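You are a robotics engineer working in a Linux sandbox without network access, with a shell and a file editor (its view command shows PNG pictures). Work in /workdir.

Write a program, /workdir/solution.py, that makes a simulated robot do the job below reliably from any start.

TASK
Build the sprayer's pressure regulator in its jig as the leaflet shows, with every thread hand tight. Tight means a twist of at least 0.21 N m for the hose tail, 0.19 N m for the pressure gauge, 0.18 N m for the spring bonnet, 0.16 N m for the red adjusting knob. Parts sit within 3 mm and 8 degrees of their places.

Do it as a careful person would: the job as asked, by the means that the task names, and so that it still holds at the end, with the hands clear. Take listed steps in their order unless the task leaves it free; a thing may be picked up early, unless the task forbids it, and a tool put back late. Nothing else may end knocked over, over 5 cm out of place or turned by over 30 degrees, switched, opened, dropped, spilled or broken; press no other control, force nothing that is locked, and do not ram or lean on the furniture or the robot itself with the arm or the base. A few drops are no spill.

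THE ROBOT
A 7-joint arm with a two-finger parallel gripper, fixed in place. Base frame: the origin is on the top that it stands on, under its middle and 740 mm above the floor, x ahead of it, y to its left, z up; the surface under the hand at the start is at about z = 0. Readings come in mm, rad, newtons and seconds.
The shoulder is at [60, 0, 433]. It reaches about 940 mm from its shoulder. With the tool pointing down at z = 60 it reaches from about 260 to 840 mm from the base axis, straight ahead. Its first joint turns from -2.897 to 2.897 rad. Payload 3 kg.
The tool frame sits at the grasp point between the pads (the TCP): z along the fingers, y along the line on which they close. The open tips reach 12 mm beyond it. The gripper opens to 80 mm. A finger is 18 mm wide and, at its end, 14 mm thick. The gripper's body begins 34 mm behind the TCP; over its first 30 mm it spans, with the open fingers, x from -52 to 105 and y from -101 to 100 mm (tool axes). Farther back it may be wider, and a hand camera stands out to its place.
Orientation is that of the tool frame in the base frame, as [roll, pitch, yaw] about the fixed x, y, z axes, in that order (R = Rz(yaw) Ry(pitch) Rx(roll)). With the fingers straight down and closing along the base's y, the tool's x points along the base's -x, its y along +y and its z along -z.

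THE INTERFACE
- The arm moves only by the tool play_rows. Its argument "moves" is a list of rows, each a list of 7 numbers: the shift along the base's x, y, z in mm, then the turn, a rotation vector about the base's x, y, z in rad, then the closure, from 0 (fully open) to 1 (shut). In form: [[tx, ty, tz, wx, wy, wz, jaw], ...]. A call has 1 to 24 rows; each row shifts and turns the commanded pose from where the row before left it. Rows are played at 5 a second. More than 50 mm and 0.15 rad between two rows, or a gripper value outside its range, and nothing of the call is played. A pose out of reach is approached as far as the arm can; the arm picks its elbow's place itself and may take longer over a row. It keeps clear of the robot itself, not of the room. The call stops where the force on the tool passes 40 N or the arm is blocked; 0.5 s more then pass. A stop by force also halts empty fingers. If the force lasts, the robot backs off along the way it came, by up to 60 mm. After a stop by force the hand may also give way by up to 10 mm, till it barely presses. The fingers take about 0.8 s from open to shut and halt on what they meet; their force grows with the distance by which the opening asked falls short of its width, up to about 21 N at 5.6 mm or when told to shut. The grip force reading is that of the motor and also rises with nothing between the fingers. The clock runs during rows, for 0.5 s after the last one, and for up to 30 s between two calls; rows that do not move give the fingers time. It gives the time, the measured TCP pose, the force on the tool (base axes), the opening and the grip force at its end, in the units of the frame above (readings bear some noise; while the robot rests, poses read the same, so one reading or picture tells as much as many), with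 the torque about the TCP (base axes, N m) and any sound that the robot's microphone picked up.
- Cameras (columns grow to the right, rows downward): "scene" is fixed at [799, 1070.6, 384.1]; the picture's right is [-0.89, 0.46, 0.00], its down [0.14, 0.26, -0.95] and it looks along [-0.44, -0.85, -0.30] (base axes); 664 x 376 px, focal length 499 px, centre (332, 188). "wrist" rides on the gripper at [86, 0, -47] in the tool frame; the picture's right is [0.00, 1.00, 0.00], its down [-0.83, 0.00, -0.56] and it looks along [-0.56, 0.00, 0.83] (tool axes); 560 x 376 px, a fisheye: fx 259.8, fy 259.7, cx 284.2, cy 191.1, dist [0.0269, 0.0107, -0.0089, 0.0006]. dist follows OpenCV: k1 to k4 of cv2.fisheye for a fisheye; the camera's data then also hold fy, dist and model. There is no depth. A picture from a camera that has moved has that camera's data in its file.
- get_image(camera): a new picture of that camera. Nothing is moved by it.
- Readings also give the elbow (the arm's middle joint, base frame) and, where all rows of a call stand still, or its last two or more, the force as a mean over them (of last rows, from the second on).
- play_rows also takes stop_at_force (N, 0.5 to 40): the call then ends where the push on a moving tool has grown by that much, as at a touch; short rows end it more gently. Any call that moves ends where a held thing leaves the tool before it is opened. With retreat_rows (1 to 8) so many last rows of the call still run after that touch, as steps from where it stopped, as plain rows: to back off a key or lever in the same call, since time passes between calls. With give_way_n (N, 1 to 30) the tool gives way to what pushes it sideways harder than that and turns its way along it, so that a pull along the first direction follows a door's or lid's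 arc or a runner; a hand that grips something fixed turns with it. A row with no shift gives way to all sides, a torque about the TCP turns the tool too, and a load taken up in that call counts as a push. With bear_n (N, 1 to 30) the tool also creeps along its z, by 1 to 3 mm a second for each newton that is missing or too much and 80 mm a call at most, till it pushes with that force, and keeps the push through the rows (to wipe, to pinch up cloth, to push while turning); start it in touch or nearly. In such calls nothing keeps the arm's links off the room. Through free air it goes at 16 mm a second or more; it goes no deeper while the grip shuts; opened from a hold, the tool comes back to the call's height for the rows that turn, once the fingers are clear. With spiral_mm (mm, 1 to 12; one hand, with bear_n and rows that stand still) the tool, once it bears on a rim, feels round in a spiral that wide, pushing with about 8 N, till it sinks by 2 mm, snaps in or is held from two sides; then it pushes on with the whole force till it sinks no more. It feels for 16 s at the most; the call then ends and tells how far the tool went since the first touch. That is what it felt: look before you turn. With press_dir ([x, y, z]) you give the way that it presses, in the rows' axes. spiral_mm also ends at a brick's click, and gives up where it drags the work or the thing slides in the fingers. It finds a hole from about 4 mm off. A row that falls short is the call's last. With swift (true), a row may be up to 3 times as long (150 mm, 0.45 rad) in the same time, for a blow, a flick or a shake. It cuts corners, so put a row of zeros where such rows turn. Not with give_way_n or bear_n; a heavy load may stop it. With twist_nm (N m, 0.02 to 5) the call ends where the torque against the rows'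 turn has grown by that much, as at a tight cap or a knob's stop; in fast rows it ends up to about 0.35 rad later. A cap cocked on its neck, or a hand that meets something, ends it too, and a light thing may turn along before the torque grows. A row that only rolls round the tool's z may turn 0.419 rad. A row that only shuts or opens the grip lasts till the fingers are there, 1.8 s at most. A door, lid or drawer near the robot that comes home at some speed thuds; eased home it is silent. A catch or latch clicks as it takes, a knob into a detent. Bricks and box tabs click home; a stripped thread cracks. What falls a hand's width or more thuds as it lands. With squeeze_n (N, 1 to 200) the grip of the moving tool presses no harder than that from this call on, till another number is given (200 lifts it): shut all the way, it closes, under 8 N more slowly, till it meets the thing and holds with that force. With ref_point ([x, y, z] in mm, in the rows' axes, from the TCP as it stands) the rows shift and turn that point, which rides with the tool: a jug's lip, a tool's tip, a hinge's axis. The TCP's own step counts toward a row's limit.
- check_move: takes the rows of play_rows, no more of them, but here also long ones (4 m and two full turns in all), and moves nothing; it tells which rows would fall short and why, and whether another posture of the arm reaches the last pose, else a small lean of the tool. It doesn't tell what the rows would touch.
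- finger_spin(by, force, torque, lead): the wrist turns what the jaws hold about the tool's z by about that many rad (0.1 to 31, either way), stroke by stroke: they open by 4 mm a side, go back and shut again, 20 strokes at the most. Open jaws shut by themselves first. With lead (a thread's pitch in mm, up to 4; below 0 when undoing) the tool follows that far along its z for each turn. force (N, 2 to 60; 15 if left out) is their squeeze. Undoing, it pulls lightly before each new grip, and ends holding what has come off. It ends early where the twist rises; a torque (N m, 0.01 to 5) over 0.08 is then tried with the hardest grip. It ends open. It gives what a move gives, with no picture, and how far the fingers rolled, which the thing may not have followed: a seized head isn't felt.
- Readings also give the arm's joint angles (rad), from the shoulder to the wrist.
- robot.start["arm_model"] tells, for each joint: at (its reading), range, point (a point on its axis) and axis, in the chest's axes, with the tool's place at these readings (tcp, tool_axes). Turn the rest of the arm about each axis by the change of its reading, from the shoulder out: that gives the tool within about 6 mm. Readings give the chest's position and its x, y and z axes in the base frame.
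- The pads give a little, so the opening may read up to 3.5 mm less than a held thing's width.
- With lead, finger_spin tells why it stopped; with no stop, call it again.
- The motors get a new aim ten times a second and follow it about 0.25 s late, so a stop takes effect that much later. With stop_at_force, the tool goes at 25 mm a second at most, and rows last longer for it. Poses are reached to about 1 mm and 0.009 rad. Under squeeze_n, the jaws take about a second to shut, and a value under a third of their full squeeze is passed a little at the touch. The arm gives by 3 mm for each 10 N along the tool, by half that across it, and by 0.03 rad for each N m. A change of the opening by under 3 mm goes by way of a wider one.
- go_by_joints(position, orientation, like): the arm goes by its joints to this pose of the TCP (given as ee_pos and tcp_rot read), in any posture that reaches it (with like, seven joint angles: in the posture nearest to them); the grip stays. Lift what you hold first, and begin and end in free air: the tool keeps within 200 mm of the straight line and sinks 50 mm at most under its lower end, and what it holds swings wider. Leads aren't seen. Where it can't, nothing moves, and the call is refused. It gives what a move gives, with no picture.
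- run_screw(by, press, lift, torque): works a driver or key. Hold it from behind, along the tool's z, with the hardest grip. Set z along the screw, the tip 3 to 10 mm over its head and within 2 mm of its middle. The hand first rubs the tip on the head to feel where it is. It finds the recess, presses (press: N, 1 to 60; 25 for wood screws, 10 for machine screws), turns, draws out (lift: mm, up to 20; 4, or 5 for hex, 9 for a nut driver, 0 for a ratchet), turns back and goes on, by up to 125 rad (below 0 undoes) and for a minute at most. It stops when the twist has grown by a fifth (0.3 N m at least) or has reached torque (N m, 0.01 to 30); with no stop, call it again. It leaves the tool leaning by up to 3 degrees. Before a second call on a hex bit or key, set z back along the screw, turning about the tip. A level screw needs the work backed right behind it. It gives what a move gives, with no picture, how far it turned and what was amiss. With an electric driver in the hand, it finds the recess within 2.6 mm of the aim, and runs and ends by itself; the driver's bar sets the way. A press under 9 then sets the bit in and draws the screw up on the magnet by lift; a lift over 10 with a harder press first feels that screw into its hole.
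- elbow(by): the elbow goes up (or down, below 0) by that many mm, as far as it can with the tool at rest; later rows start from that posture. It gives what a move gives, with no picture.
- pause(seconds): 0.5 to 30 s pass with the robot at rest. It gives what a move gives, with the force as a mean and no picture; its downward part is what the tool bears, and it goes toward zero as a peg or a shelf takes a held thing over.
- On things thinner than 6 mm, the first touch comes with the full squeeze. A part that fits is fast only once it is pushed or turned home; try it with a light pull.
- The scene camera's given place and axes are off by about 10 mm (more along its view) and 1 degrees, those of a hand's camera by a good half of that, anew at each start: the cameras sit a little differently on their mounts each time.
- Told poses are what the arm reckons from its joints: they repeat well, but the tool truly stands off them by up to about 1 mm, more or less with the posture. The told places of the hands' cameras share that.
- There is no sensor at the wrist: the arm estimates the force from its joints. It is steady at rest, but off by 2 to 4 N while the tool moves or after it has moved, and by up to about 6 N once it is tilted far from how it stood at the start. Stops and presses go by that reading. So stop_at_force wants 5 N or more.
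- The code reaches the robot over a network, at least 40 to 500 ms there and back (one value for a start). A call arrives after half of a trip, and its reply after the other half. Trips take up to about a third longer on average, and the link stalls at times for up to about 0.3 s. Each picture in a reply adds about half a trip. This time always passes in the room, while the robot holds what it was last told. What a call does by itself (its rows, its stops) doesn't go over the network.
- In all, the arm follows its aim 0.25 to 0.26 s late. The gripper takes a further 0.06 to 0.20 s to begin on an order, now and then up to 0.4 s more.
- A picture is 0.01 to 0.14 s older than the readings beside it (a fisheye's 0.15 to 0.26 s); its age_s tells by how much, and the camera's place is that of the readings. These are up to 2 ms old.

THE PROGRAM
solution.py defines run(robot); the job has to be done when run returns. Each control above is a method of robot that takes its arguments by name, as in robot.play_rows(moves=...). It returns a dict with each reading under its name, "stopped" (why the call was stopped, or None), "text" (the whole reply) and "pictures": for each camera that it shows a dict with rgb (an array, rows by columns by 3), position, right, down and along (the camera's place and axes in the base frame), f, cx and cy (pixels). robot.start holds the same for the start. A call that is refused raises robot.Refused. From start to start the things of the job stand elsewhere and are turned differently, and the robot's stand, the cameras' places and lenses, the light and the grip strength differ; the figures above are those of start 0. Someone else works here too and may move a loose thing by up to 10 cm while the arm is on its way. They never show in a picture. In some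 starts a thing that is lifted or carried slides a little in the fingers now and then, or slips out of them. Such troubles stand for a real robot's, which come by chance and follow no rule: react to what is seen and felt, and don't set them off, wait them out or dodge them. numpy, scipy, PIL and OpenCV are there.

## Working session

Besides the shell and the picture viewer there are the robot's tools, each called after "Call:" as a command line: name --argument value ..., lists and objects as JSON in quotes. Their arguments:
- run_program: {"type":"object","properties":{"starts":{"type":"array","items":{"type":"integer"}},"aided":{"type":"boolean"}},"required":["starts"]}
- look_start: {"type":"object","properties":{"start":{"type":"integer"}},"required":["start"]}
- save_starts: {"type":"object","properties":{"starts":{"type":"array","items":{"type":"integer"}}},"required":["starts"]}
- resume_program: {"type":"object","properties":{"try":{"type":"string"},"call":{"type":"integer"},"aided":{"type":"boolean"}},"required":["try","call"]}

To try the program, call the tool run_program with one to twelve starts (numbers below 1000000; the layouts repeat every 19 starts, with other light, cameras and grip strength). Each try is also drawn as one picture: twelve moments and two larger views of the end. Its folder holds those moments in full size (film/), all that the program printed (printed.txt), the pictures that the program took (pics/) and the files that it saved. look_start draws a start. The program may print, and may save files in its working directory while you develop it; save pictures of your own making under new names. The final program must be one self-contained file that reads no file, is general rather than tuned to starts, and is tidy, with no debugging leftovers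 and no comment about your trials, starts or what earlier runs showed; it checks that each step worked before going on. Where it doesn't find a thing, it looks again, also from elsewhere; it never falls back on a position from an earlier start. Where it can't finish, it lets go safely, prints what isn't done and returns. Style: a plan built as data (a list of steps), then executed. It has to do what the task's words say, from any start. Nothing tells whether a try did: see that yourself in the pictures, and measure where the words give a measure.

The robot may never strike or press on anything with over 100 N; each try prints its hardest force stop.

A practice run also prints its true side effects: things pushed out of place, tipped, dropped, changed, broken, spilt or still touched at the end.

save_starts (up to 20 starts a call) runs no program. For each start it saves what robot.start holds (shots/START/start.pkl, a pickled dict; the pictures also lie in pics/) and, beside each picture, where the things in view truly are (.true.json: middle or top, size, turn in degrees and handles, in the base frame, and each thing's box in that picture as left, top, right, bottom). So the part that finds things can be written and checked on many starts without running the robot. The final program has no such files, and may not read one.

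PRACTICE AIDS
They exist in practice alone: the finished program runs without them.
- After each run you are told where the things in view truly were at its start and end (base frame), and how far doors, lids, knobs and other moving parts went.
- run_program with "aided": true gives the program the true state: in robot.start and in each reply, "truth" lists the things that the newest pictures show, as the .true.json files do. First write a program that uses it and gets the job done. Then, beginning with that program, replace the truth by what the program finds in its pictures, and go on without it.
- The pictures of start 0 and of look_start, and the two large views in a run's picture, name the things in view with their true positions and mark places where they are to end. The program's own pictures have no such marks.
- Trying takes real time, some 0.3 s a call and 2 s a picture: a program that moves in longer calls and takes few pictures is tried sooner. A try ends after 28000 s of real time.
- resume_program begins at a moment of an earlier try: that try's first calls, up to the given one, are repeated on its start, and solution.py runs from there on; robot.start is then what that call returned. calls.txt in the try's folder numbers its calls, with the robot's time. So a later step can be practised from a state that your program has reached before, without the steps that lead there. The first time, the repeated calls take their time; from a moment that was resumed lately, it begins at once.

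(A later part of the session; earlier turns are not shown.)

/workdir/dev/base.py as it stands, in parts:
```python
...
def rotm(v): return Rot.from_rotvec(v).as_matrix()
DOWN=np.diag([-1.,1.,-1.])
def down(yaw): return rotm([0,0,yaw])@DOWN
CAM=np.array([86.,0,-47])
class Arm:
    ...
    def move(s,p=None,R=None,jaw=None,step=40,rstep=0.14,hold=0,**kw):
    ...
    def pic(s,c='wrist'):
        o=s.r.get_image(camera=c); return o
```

Call:
run_program --starts '[5]' --aided true

```text
start 5: the program ran to its end; ended at 45 s after 42 calls; force stops 0; side effects: none; picture: runs/003_start5/film.png
truly, at the start (base frame, mm): steel seat ring middle [646.0, 152.0, 20.0], turned -4.0 degrees; white valve poppet middle [521.0, 100.0, 29.0], turned 44.0 degrees; blue valve spring middle [421.0, 19.0, 15.0], turned -117.0 degrees; spring button middle [499.0, 296.0, 22.0], turned -173.0 degrees; green outlet strainer middle [267.0, 203.0, 26.0], turned 9.0 degrees; hose tail middle [282.0, 307.0, 38.0], turned 143.0 degrees; pressure gauge middle [763.0, 81.0, 34.0], turned -36.0 degrees; spring bonnet middle [610.0, 313.0, 47.0], turned 156.0 degrees; red adjusting knob middle [535.0, 6.0, 19.0], turned -27.0 degrees; regulator body middle [500.0, 181.0, 39.0], turned 0.0 degrees; regulator board middle [500.0, 180.0, 16.0], turned 0.0 degrees; regulator leaflet middle [479.0, 457.0, 133.0], turned -2.0 degrees
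truly, at the end (base frame, mm): steel seat ring middle [646.0, 152.0, 20.0], turned -4.0 degrees; white valve poppet middle [521.0, 100.0, 29.0], turned 44.0 degrees; blue valve spring middle [421.0, 19.0, 15.0], turned -117.0 degrees; spring button middle [499.0, 296.0, 22.0], turned -173.0 degrees; green outlet strainer middle [267.0, 203.0, 26.0], turned 9.0 degrees; hose tail middle [282.0, 307.0, 38.0], turned 143.0 degrees; pressure gauge middle [763.0, 81.0, 34.0], turned -36.0 degrees; spring bonnet middle [610.0, 313.0, 47.0], turned 156.0 degrees; red adjusting knob middle [535.0, 6.0, 19.0], turned -27.0 degrees; regulator body middle [500.0, 181.0, 39.0], turned 0.0 degrees; regulator board middle [500.0, 180.0, 16.0], turned 0.0 degrees; regulator leaflet middle [479.0, 457.0, 133.0], turned -2.0 degrees
: [19.0, 19.0, 16.0], 'yaw': -173.0, 'tilt': 0, 'foot_top_z': [14.0, 30.0]}, {'name': 'green outlet strainer', 'centre': [267.0, 203.0, 26.0], 'size': [18.0, 18.0, 23.0], 'yaw': 9.0, 'tilt': 0, 'foot_top_z': [14.0, 37.0]}, {'name': 'hose tail', 'centre': [282.0, 307.0, 38.0], 'size': [31.0, 31.0, 48.0], 'yaw': 143.0, 'tilt': 0, 'foot_top_z': [14.0, 62.0]}, {'name': 'pressure gauge', 'centre': [763.0, 81.0, 34.0], 'size': [42.0, 42.0, 40.0], 'yaw': -36.0, 'tilt': 0, 'foot_top_z': [14.0, 54.0]}, {'name': 'spring bonnet', 'centre': [610.0, 313.0, 47.0], 'size': [42.0, 36.0, 66.0], 'yaw': 156.0, 'tilt': 0, 'foot_top_z': [14.0, 80.0]}, {'name': 'red adjusting knob', 'centre': [535.0, 6.0, 19.0], 'size': [35.0, 35.0, 37.0], 'yaw': -27.0, 'tilt': 0, 'foot_top_z': [0.0, 37.0]}, {'name': 'regulator body', 'centre': [500.0, 181.0, 39.0], 'size': [152.0, 58.0, 50.0], 'yaw': 0.0, 'tilt': 0, 'foot_top_z': [14.0, 64.0]}, {'name': 'regulator board', 'centre': [500.0, 180.0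, 16.0], 'size': [640.0, 300.0, 32.0], 'yaw': 0.0, 'tilt': 0, 'foot_top_z': [0.0, 32.0]}, {'name': 'regulator leaflet', 'centre': [479.0, 457.0, 133.0], 'size': [420.0, 193.0, 265.0], 'yaw': -2.0, 'tilt': 0, 'foot_top_z': [0.0, 265.0]}]
time_s: 3.0
ee_pos: [479.8, 200.3, 330.7]
tcp_rot: [-3.141, 0.487, -1.567]
wrist_force: [0.7, -0.8, 0.5]
wrist_torque: [0.27, 0.12, 0.04]
width: 80.2
gripper_force: 0.1
joint angles: [0.531, -0.134, -0.182, 2.555, 0.728, 0.679, -1.792]
elbow: [99.9, 6.3, 756.9]
joints allow a turn about the tool's z of: [3.84, -1.92]
chest position: [0.2, -0.1, 432.9]
chest axes: [[1.0, 0.0, 0.0], [0.0, 1.0, 0.0], [0.0, 0.0, 1.0]] dict_keys([])
None [338.8 434.5 262.1] [339.         434.29865644 261.62601754]
None [434.1 434.4 262.6] [434.         434.29865644 261.62601754]
None [524.  434.  262.2] [524.         434.29865644 261.62601754]
None [619.2 434.6 262.2] [619.         434.29865644 261.62601754]
None [339.4 401.2 201.2] [339.         401.39865644 200.02601754]
None [434.4 401.8 200.6] [434.         401.39865644 200.02601754]
None [524.  401.2 201.2] [524.         401.39865644 200.02601754]
None [619.  401.7 200.7] [619.         401.39865644 200.02601754]
None [338.8 373.  147.8] [339.         373.19865644 147.22601754]
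None [434.6 373.2 147.9] [434.         373.19865644 147.22601754]
None [524.1 373.7 147.8] [524.         373.19865644 147.22601754]
None [619.7 373.5 148.4] [619.         373.19865644 147.22601754]
taken dict_keys(['stopped', 'text', 'taken', 'truth', 'pictures'])
```

```bash
cd /workdir; ls runs/003_start5 runs/003_start5/pics; head -20 runs/003_start5/calls.txt | cut -c1-200; cat > mont.py <<'E'
import sys,cv2,numpy as np,os
out,cols,scale=sys.argv[1],int(sys.argv[2]),float(sys.argv[3])
ims=[]
for f in sys.argv[4:]:
    im=cv2.imread(f)
    if os.environ.get('CROP'):
        a,b,c,d=map(int,os.environ['CROP'].split(',')); im=im[b:d,a:c]
    if os.environ.get('FLIP'): im=im[::-1,::-1].copy()
    im=cv2.resize(im,None,fx=scale,fy=scale,interpolation=cv2.INTER_CUBIC if scale>1 else cv2.INTER_AREA)
    cv2.putText(im,f[-32:],(3,12),0,0.4,(0,255,255),1); ims.append(im)
h=max(i.shape[0] for i in ims);w=max(i.shape[1] for i in ims)
rows=(len(ims)+cols-1)//cols
M=np.zeros((rows*h,cols*w,3),np.uint8)
for k,i in enumerate(ims): M[k//cols*h:k//cols*h+i.shape[0],k%cols*w:k%cols*w+i.shape[1]]=i
cv2.imwrite(out,M)
E
F=(runs/003_start5/pics/*wrist.png); echo ${#F[@]}
```

```text
runs/003_start5:
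calls.txt
film
film.png
pics
printed.txt
solution.py

runs/003_start5/pics:
000_scene.json
000_scene.png
000_wrist.json
000_wrist.png
004_wrist.json
004_wrist.png
006_wrist.json
006_wrist.png
008_wrist.json
008_wrist.png
010_wrist.json
010_wrist.png
013_wrist.json
013_wrist.png
015_wrist.json
015_wrist.png
017_wrist.json
017_wrist.png
019_wrist.json
019_wrist.png
022_wrist.json
022_wrist.png
024_wrist.json
024_wrist.png
026_wrist.json
026_wrist.png
028_wrist.json
028_wrist.png
033_wrist.json
033_wrist.png
037_wrist.json
037_wrist.png
041_wrist.json
041_wrist.png
044_wrist.json
044_wrist.png
047_wrist.json
047_wrist.png
049_wrist.json
049_wrist.png
1 3.0 s play_rows
2 5.3 s play_rows
3 5.4 s get_image
4 6.9 s play_rows
5 7.0 s get_image
6 8.6 s play_rows
7 8.6 s get_image
8 10.1 s play_rows
9 10.2 s get_image
10 12.6 s play_rows
11 12.7 s get_image
12 14.1 s play_rows
13 14.2 s get_image
14 15.6 s play_rows
15 15.7 s get_image
16 17.1 s play_rows
17 17.2 s get_image
18 19.7 s play_rows
19 19.8 s get_image
20 21.2 s play_rows
19
```

```bash
cd /workdir; F=(runs/003_start5/pics/*wrist.png); for i in 0 1 2; do FLIP=1 CROP=130,20,440,330 python3 mont.py m$i.png 2 2.5 ${F[@]:$((1+4*i)):4}; done;  python3 mont.py m3.png 3 1.2 ${F[@]:13:6}
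```

```text
(no output)
```

View /workdir/m0.png

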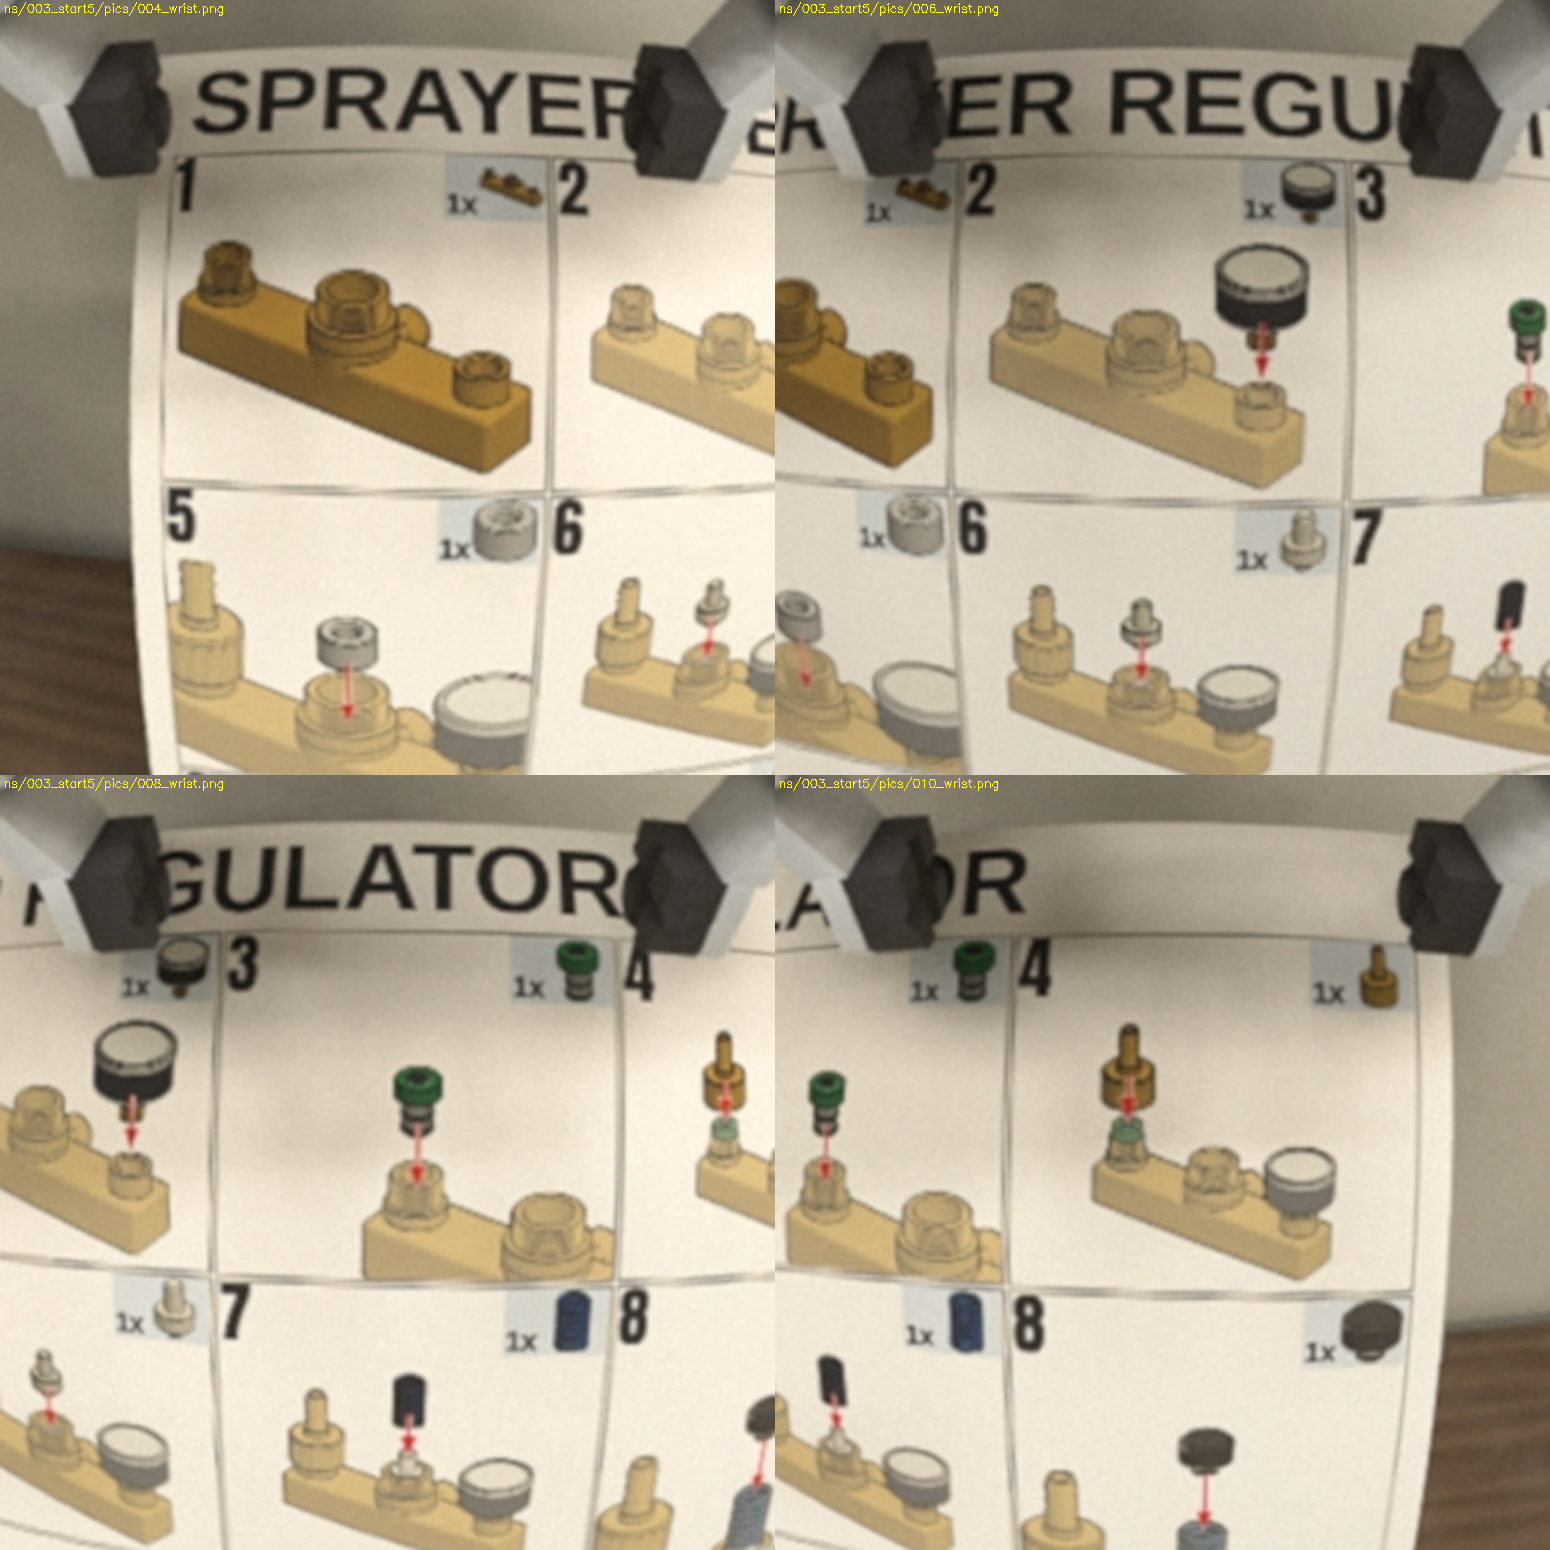

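View /workdir/m1.png

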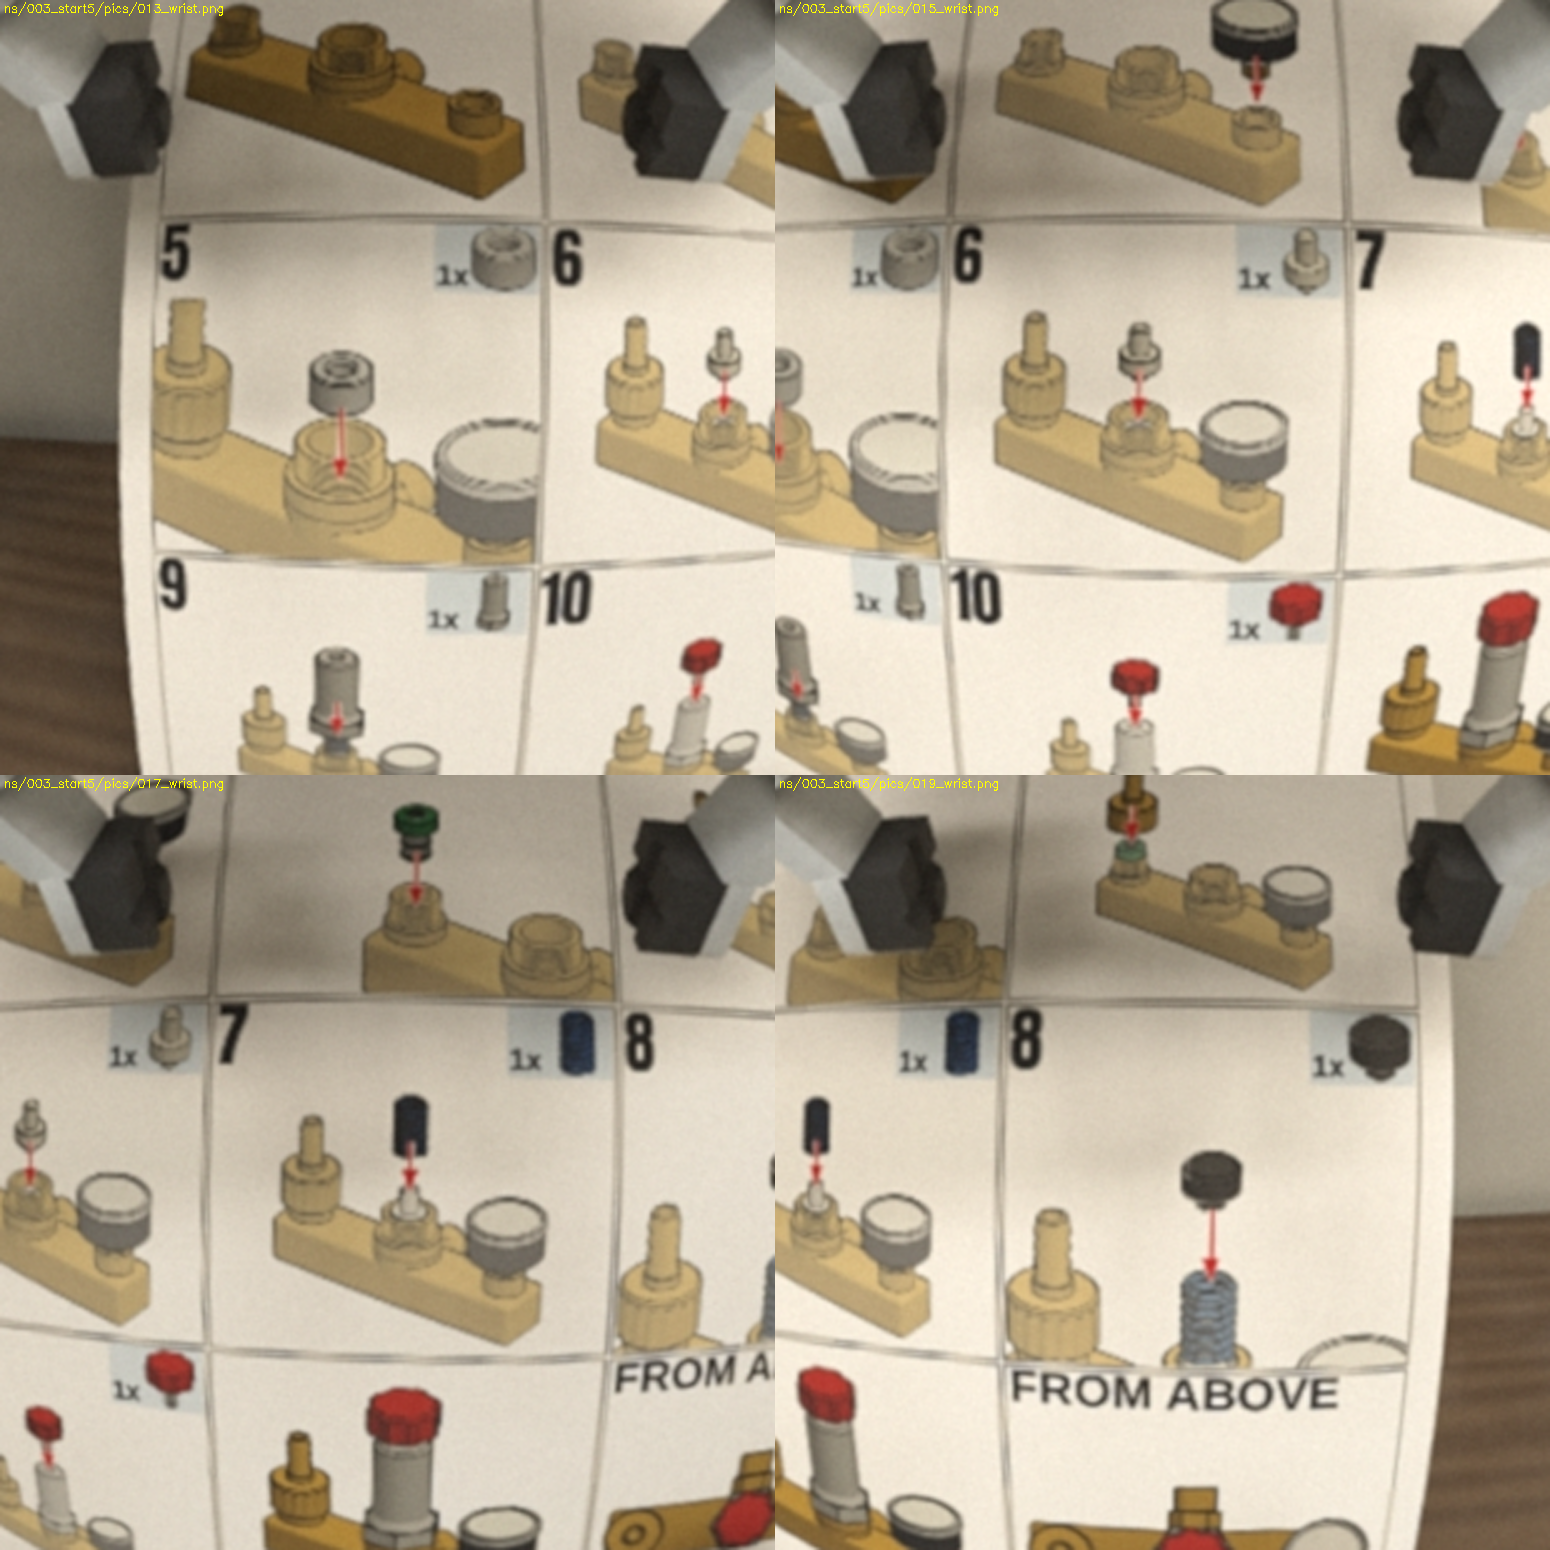

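View /workdir/m2.png

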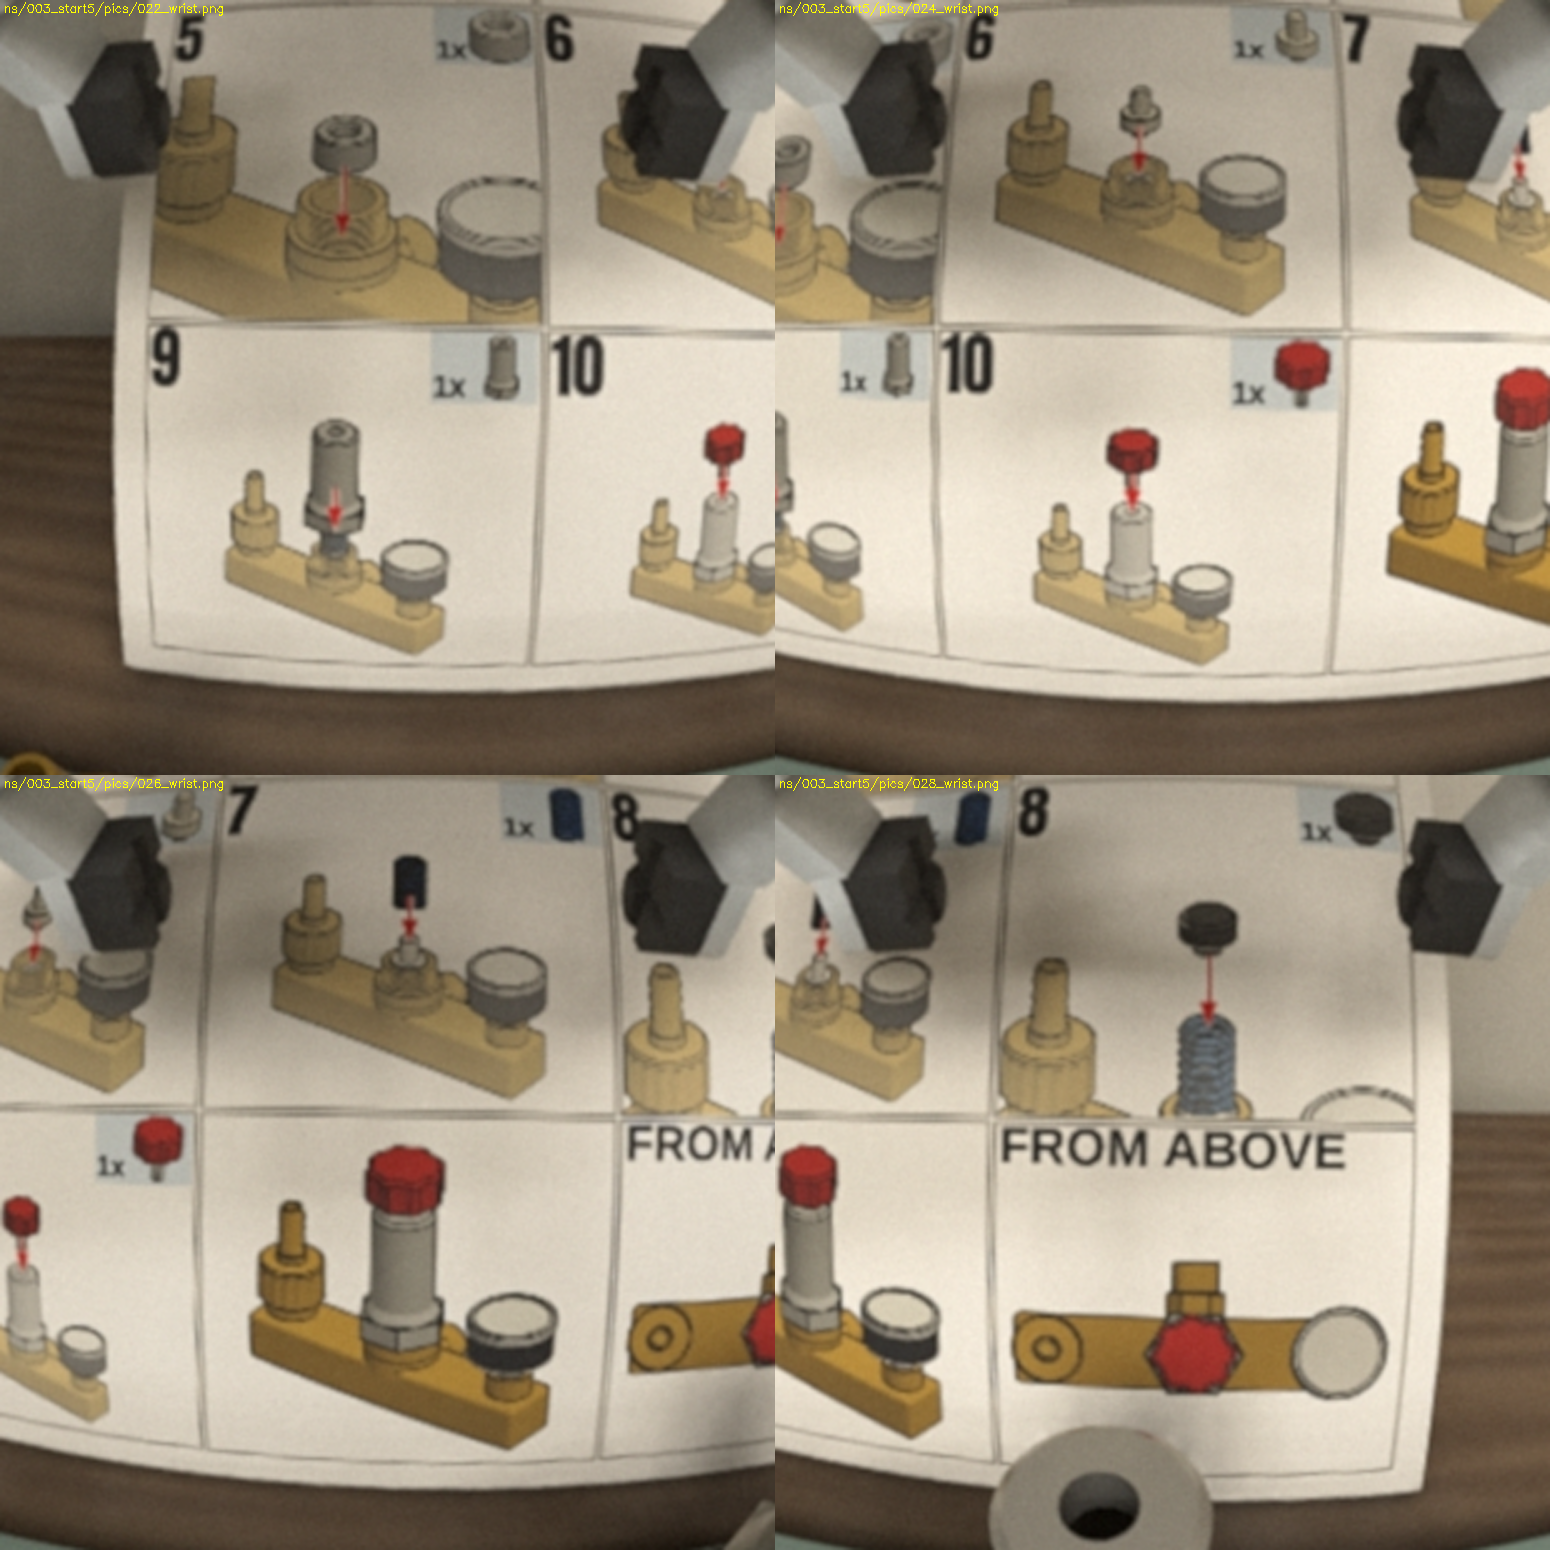

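View /workdir/m3.png

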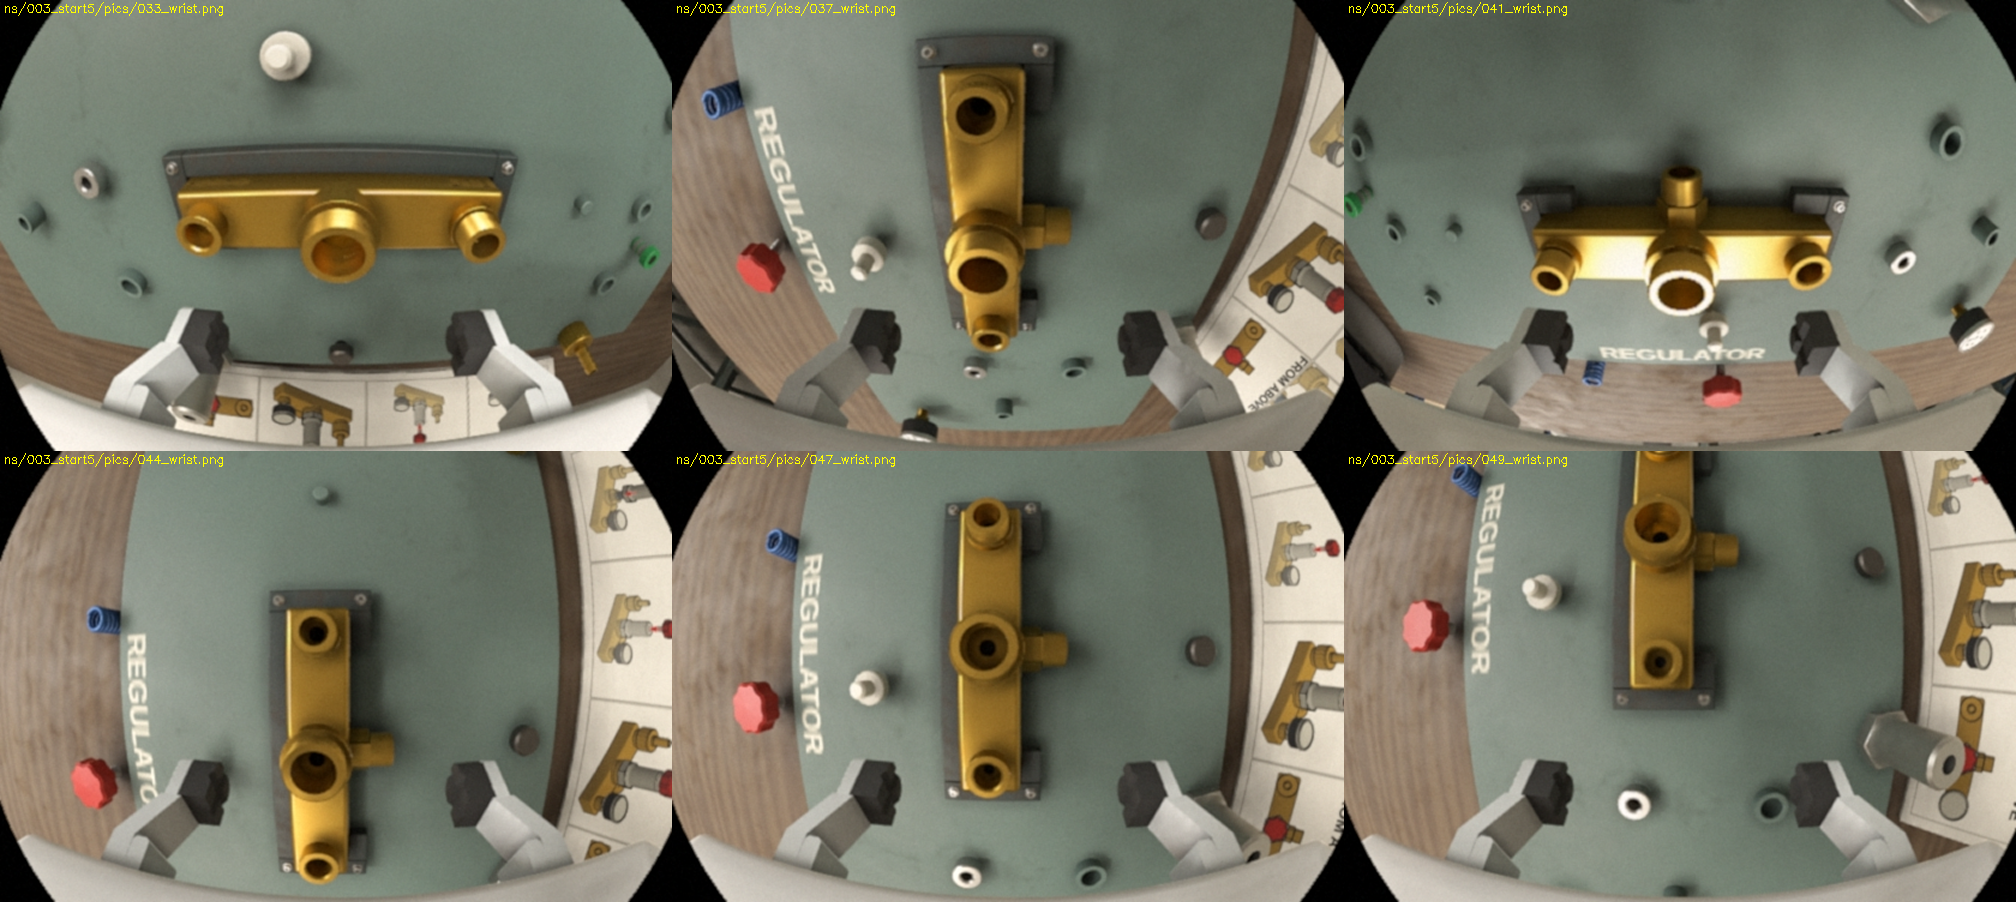

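```bash
cd /workdir; cat > dev/e2.py <<'E'
def run(robot):
    a=Arm(robot); S=[]
    T={t['name']:t for t in robot.start['truth']}
    def snap(tag):
        a.move(hold=2); o=a.pic(); S.append(dict(tag=tag,p=a.p,R=a.R,w=a.o['width'],q=a.o['joint angles'],pic=o['pictures']['wrist']))
    def look(name,yaw,dist=75,tilt=48,z=62):
        t=T[name]; yaw=np.radians(yaw)
        R=rotm([0,0,yaw])@rotm([0,-np.radians(tilt),0])@DOWN
        cam=np.array(t['centre'])-dist*np.array([np.cos(yaw),np.sin(yaw),0]); cam[2]=z
        p=cam-R@CAM
        a.move([*a.cp[:2],230]); a.move([*p[:2],230],R); o=a.move(p,R,step=25); print(name,o['stopped'],a.p,p)
        snap(name)
    for j in (0,.25,.5,.75,1,0):
        a.move([500,0,200],DOWN,jaw=j,hold=3); snap('jaw')
    for yaw in (-90,-45,0,45,90):
        R=down(np.radians(yaw))
        for z in (200,110):
            a.move([500,181,z],R); snap('body')
    look('white valve poppet',0)
    a.pic('scene')
    look('red adjusting knob',-10)
    look('blue valve spring',-60)
    look('steel seat ring',80)
    look('pressure gauge',-20,dist=85)
    look('spring bonnet',-5,dist=105,z=70)
    look('spring button',0)
    look('green outlet strainer',85)
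    look('regulator body',90,dist=125,z=85)
    a.pic('scene')
    look('hose tail',120,dist=90,tilt=20,z=90)
    a.move([*a.cp[:2],230])
    pickle.dump(S,open('e2.pkl','wb'))
E
cat dev/base.py dev/e2.py > solution.py
```

```text
(no output)
```

Call:
run_program --starts '[5]' --aided true

```text
start 5: the program ran to its end; ended at 121 s after 101 calls; force stops 0; side effects: none; picture: runs/004_start5/film.png
truly, at the start (base frame, mm): steel seat ring middle [646.0, 152.0, 20.0], turned -4.0 degrees; white valve poppet middle [521.0, 100.0, 29.0], turned 44.0 degrees; blue valve spring middle [421.0, 19.0, 15.0], turned -117.0 degrees; spring button middle [499.0, 296.0, 22.0], turned -173.0 degrees; green outlet strainer middle [267.0, 203.0, 26.0], turned 9.0 degrees; hose tail middle [282.0, 307.0, 38.0], turned 143.0 degrees; pressure gauge middle [763.0, 81.0, 34.0], turned -36.0 degrees; spring bonnet middle [610.0, 313.0, 47.0], turned 156.0 degrees; red adjusting knob middle [535.0, 6.0, 19.0], turned -27.0 degrees; regulator body middle [500.0, 181.0, 39.0], turned 0.0 degrees; regulator board middle [500.0, 180.0, 16.0], turned 0.0 degrees; regulator leaflet middle [479.0, 457.0, 133.0], turned -2.0 degrees
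truly, at the end (base frame, mm): steel seat ring middle [646.0, 152.0, 20.0], turned -4.0 degrees; white valve poppet middle [521.0, 100.0, 29.0], turned 44.0 degrees; blue valve spring middle [421.0, 19.0, 15.0], turned -117.0 degrees; spring button middle [499.0, 296.0, 22.0], turned -173.0 degrees; green outlet strainer middle [267.0, 203.0, 26.0], turned 9.0 degrees; hose tail middle [282.0, 307.0, 38.0], turned 143.0 degrees; pressure gauge middle [763.0, 81.0, 34.0], turned -36.0 degrees; spring bonnet middle [610.0, 313.0, 47.0], turned 156.0 degrees; red adjusting knob middle [535.0, 6.0, 19.0], turned -27.0 degrees; regulator leaflet middle [479.0, 457.0, 133.0], turned -2.0 degrees; regulator body middle [500.0, 181.0, 39.0], turned 0.0 degrees
white valve poppet None [539.1 100.4  94.3] [538.47303894 100.          94.46131649]
red adjusting knob None [552.8   3.3  94.6] [552.20758422   2.96583863  94.46131649]
blue valve spring None [444.    1.5 173.9] [429.73651947   3.86790439  94.46131649]
steel seat ring None [663.3 167.2 131.7] [649.03416137 169.20758422  94.46131649]
pressure gauge None [784.2  75.9 131.7] [770.02235955  78.44407015  94.46131649]
spring bonnet None [611.7 311.3 139.9] [597.52070781 314.0917966  102.46131649]
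spring button None [530.2 294.9 152.5] [516.47303894 296.          94.46131649]
green outlet strainer None [488.5 282.2 287.6] [268.52287569 220.40654876  94.46131649]
regulator body None [719.4 210.3 303.1] [500.         148.47303894 117.46131649]
hose tail None [499.2 375.3 260.9] [278.55574394 312.96562649  75.24817915]
```

```bash
cd /workdir; ls runs runs/004*; F=(runs/004_start5/pics/*wrist.png); echo ${#F[@]}; CROP=100,240,460,376 python3 mont.py m0.png 2 2.5 ${F[@]:1:6}; FLIP=1 CROP=184,40,384,240 python3 mont.py m1.png 4 2.4 ${F[@]:17:10}; python3 mont.py m2.png 2 1.4 $(ls runs/004_start5/pics/*scene.png | tail -2)
```

```text
runs:
002_start1
003_start5
004_start5

runs/004_start5:
calls.txt
e2.pkl
film
film.png
pics
printed.txt
solution.py
27
```

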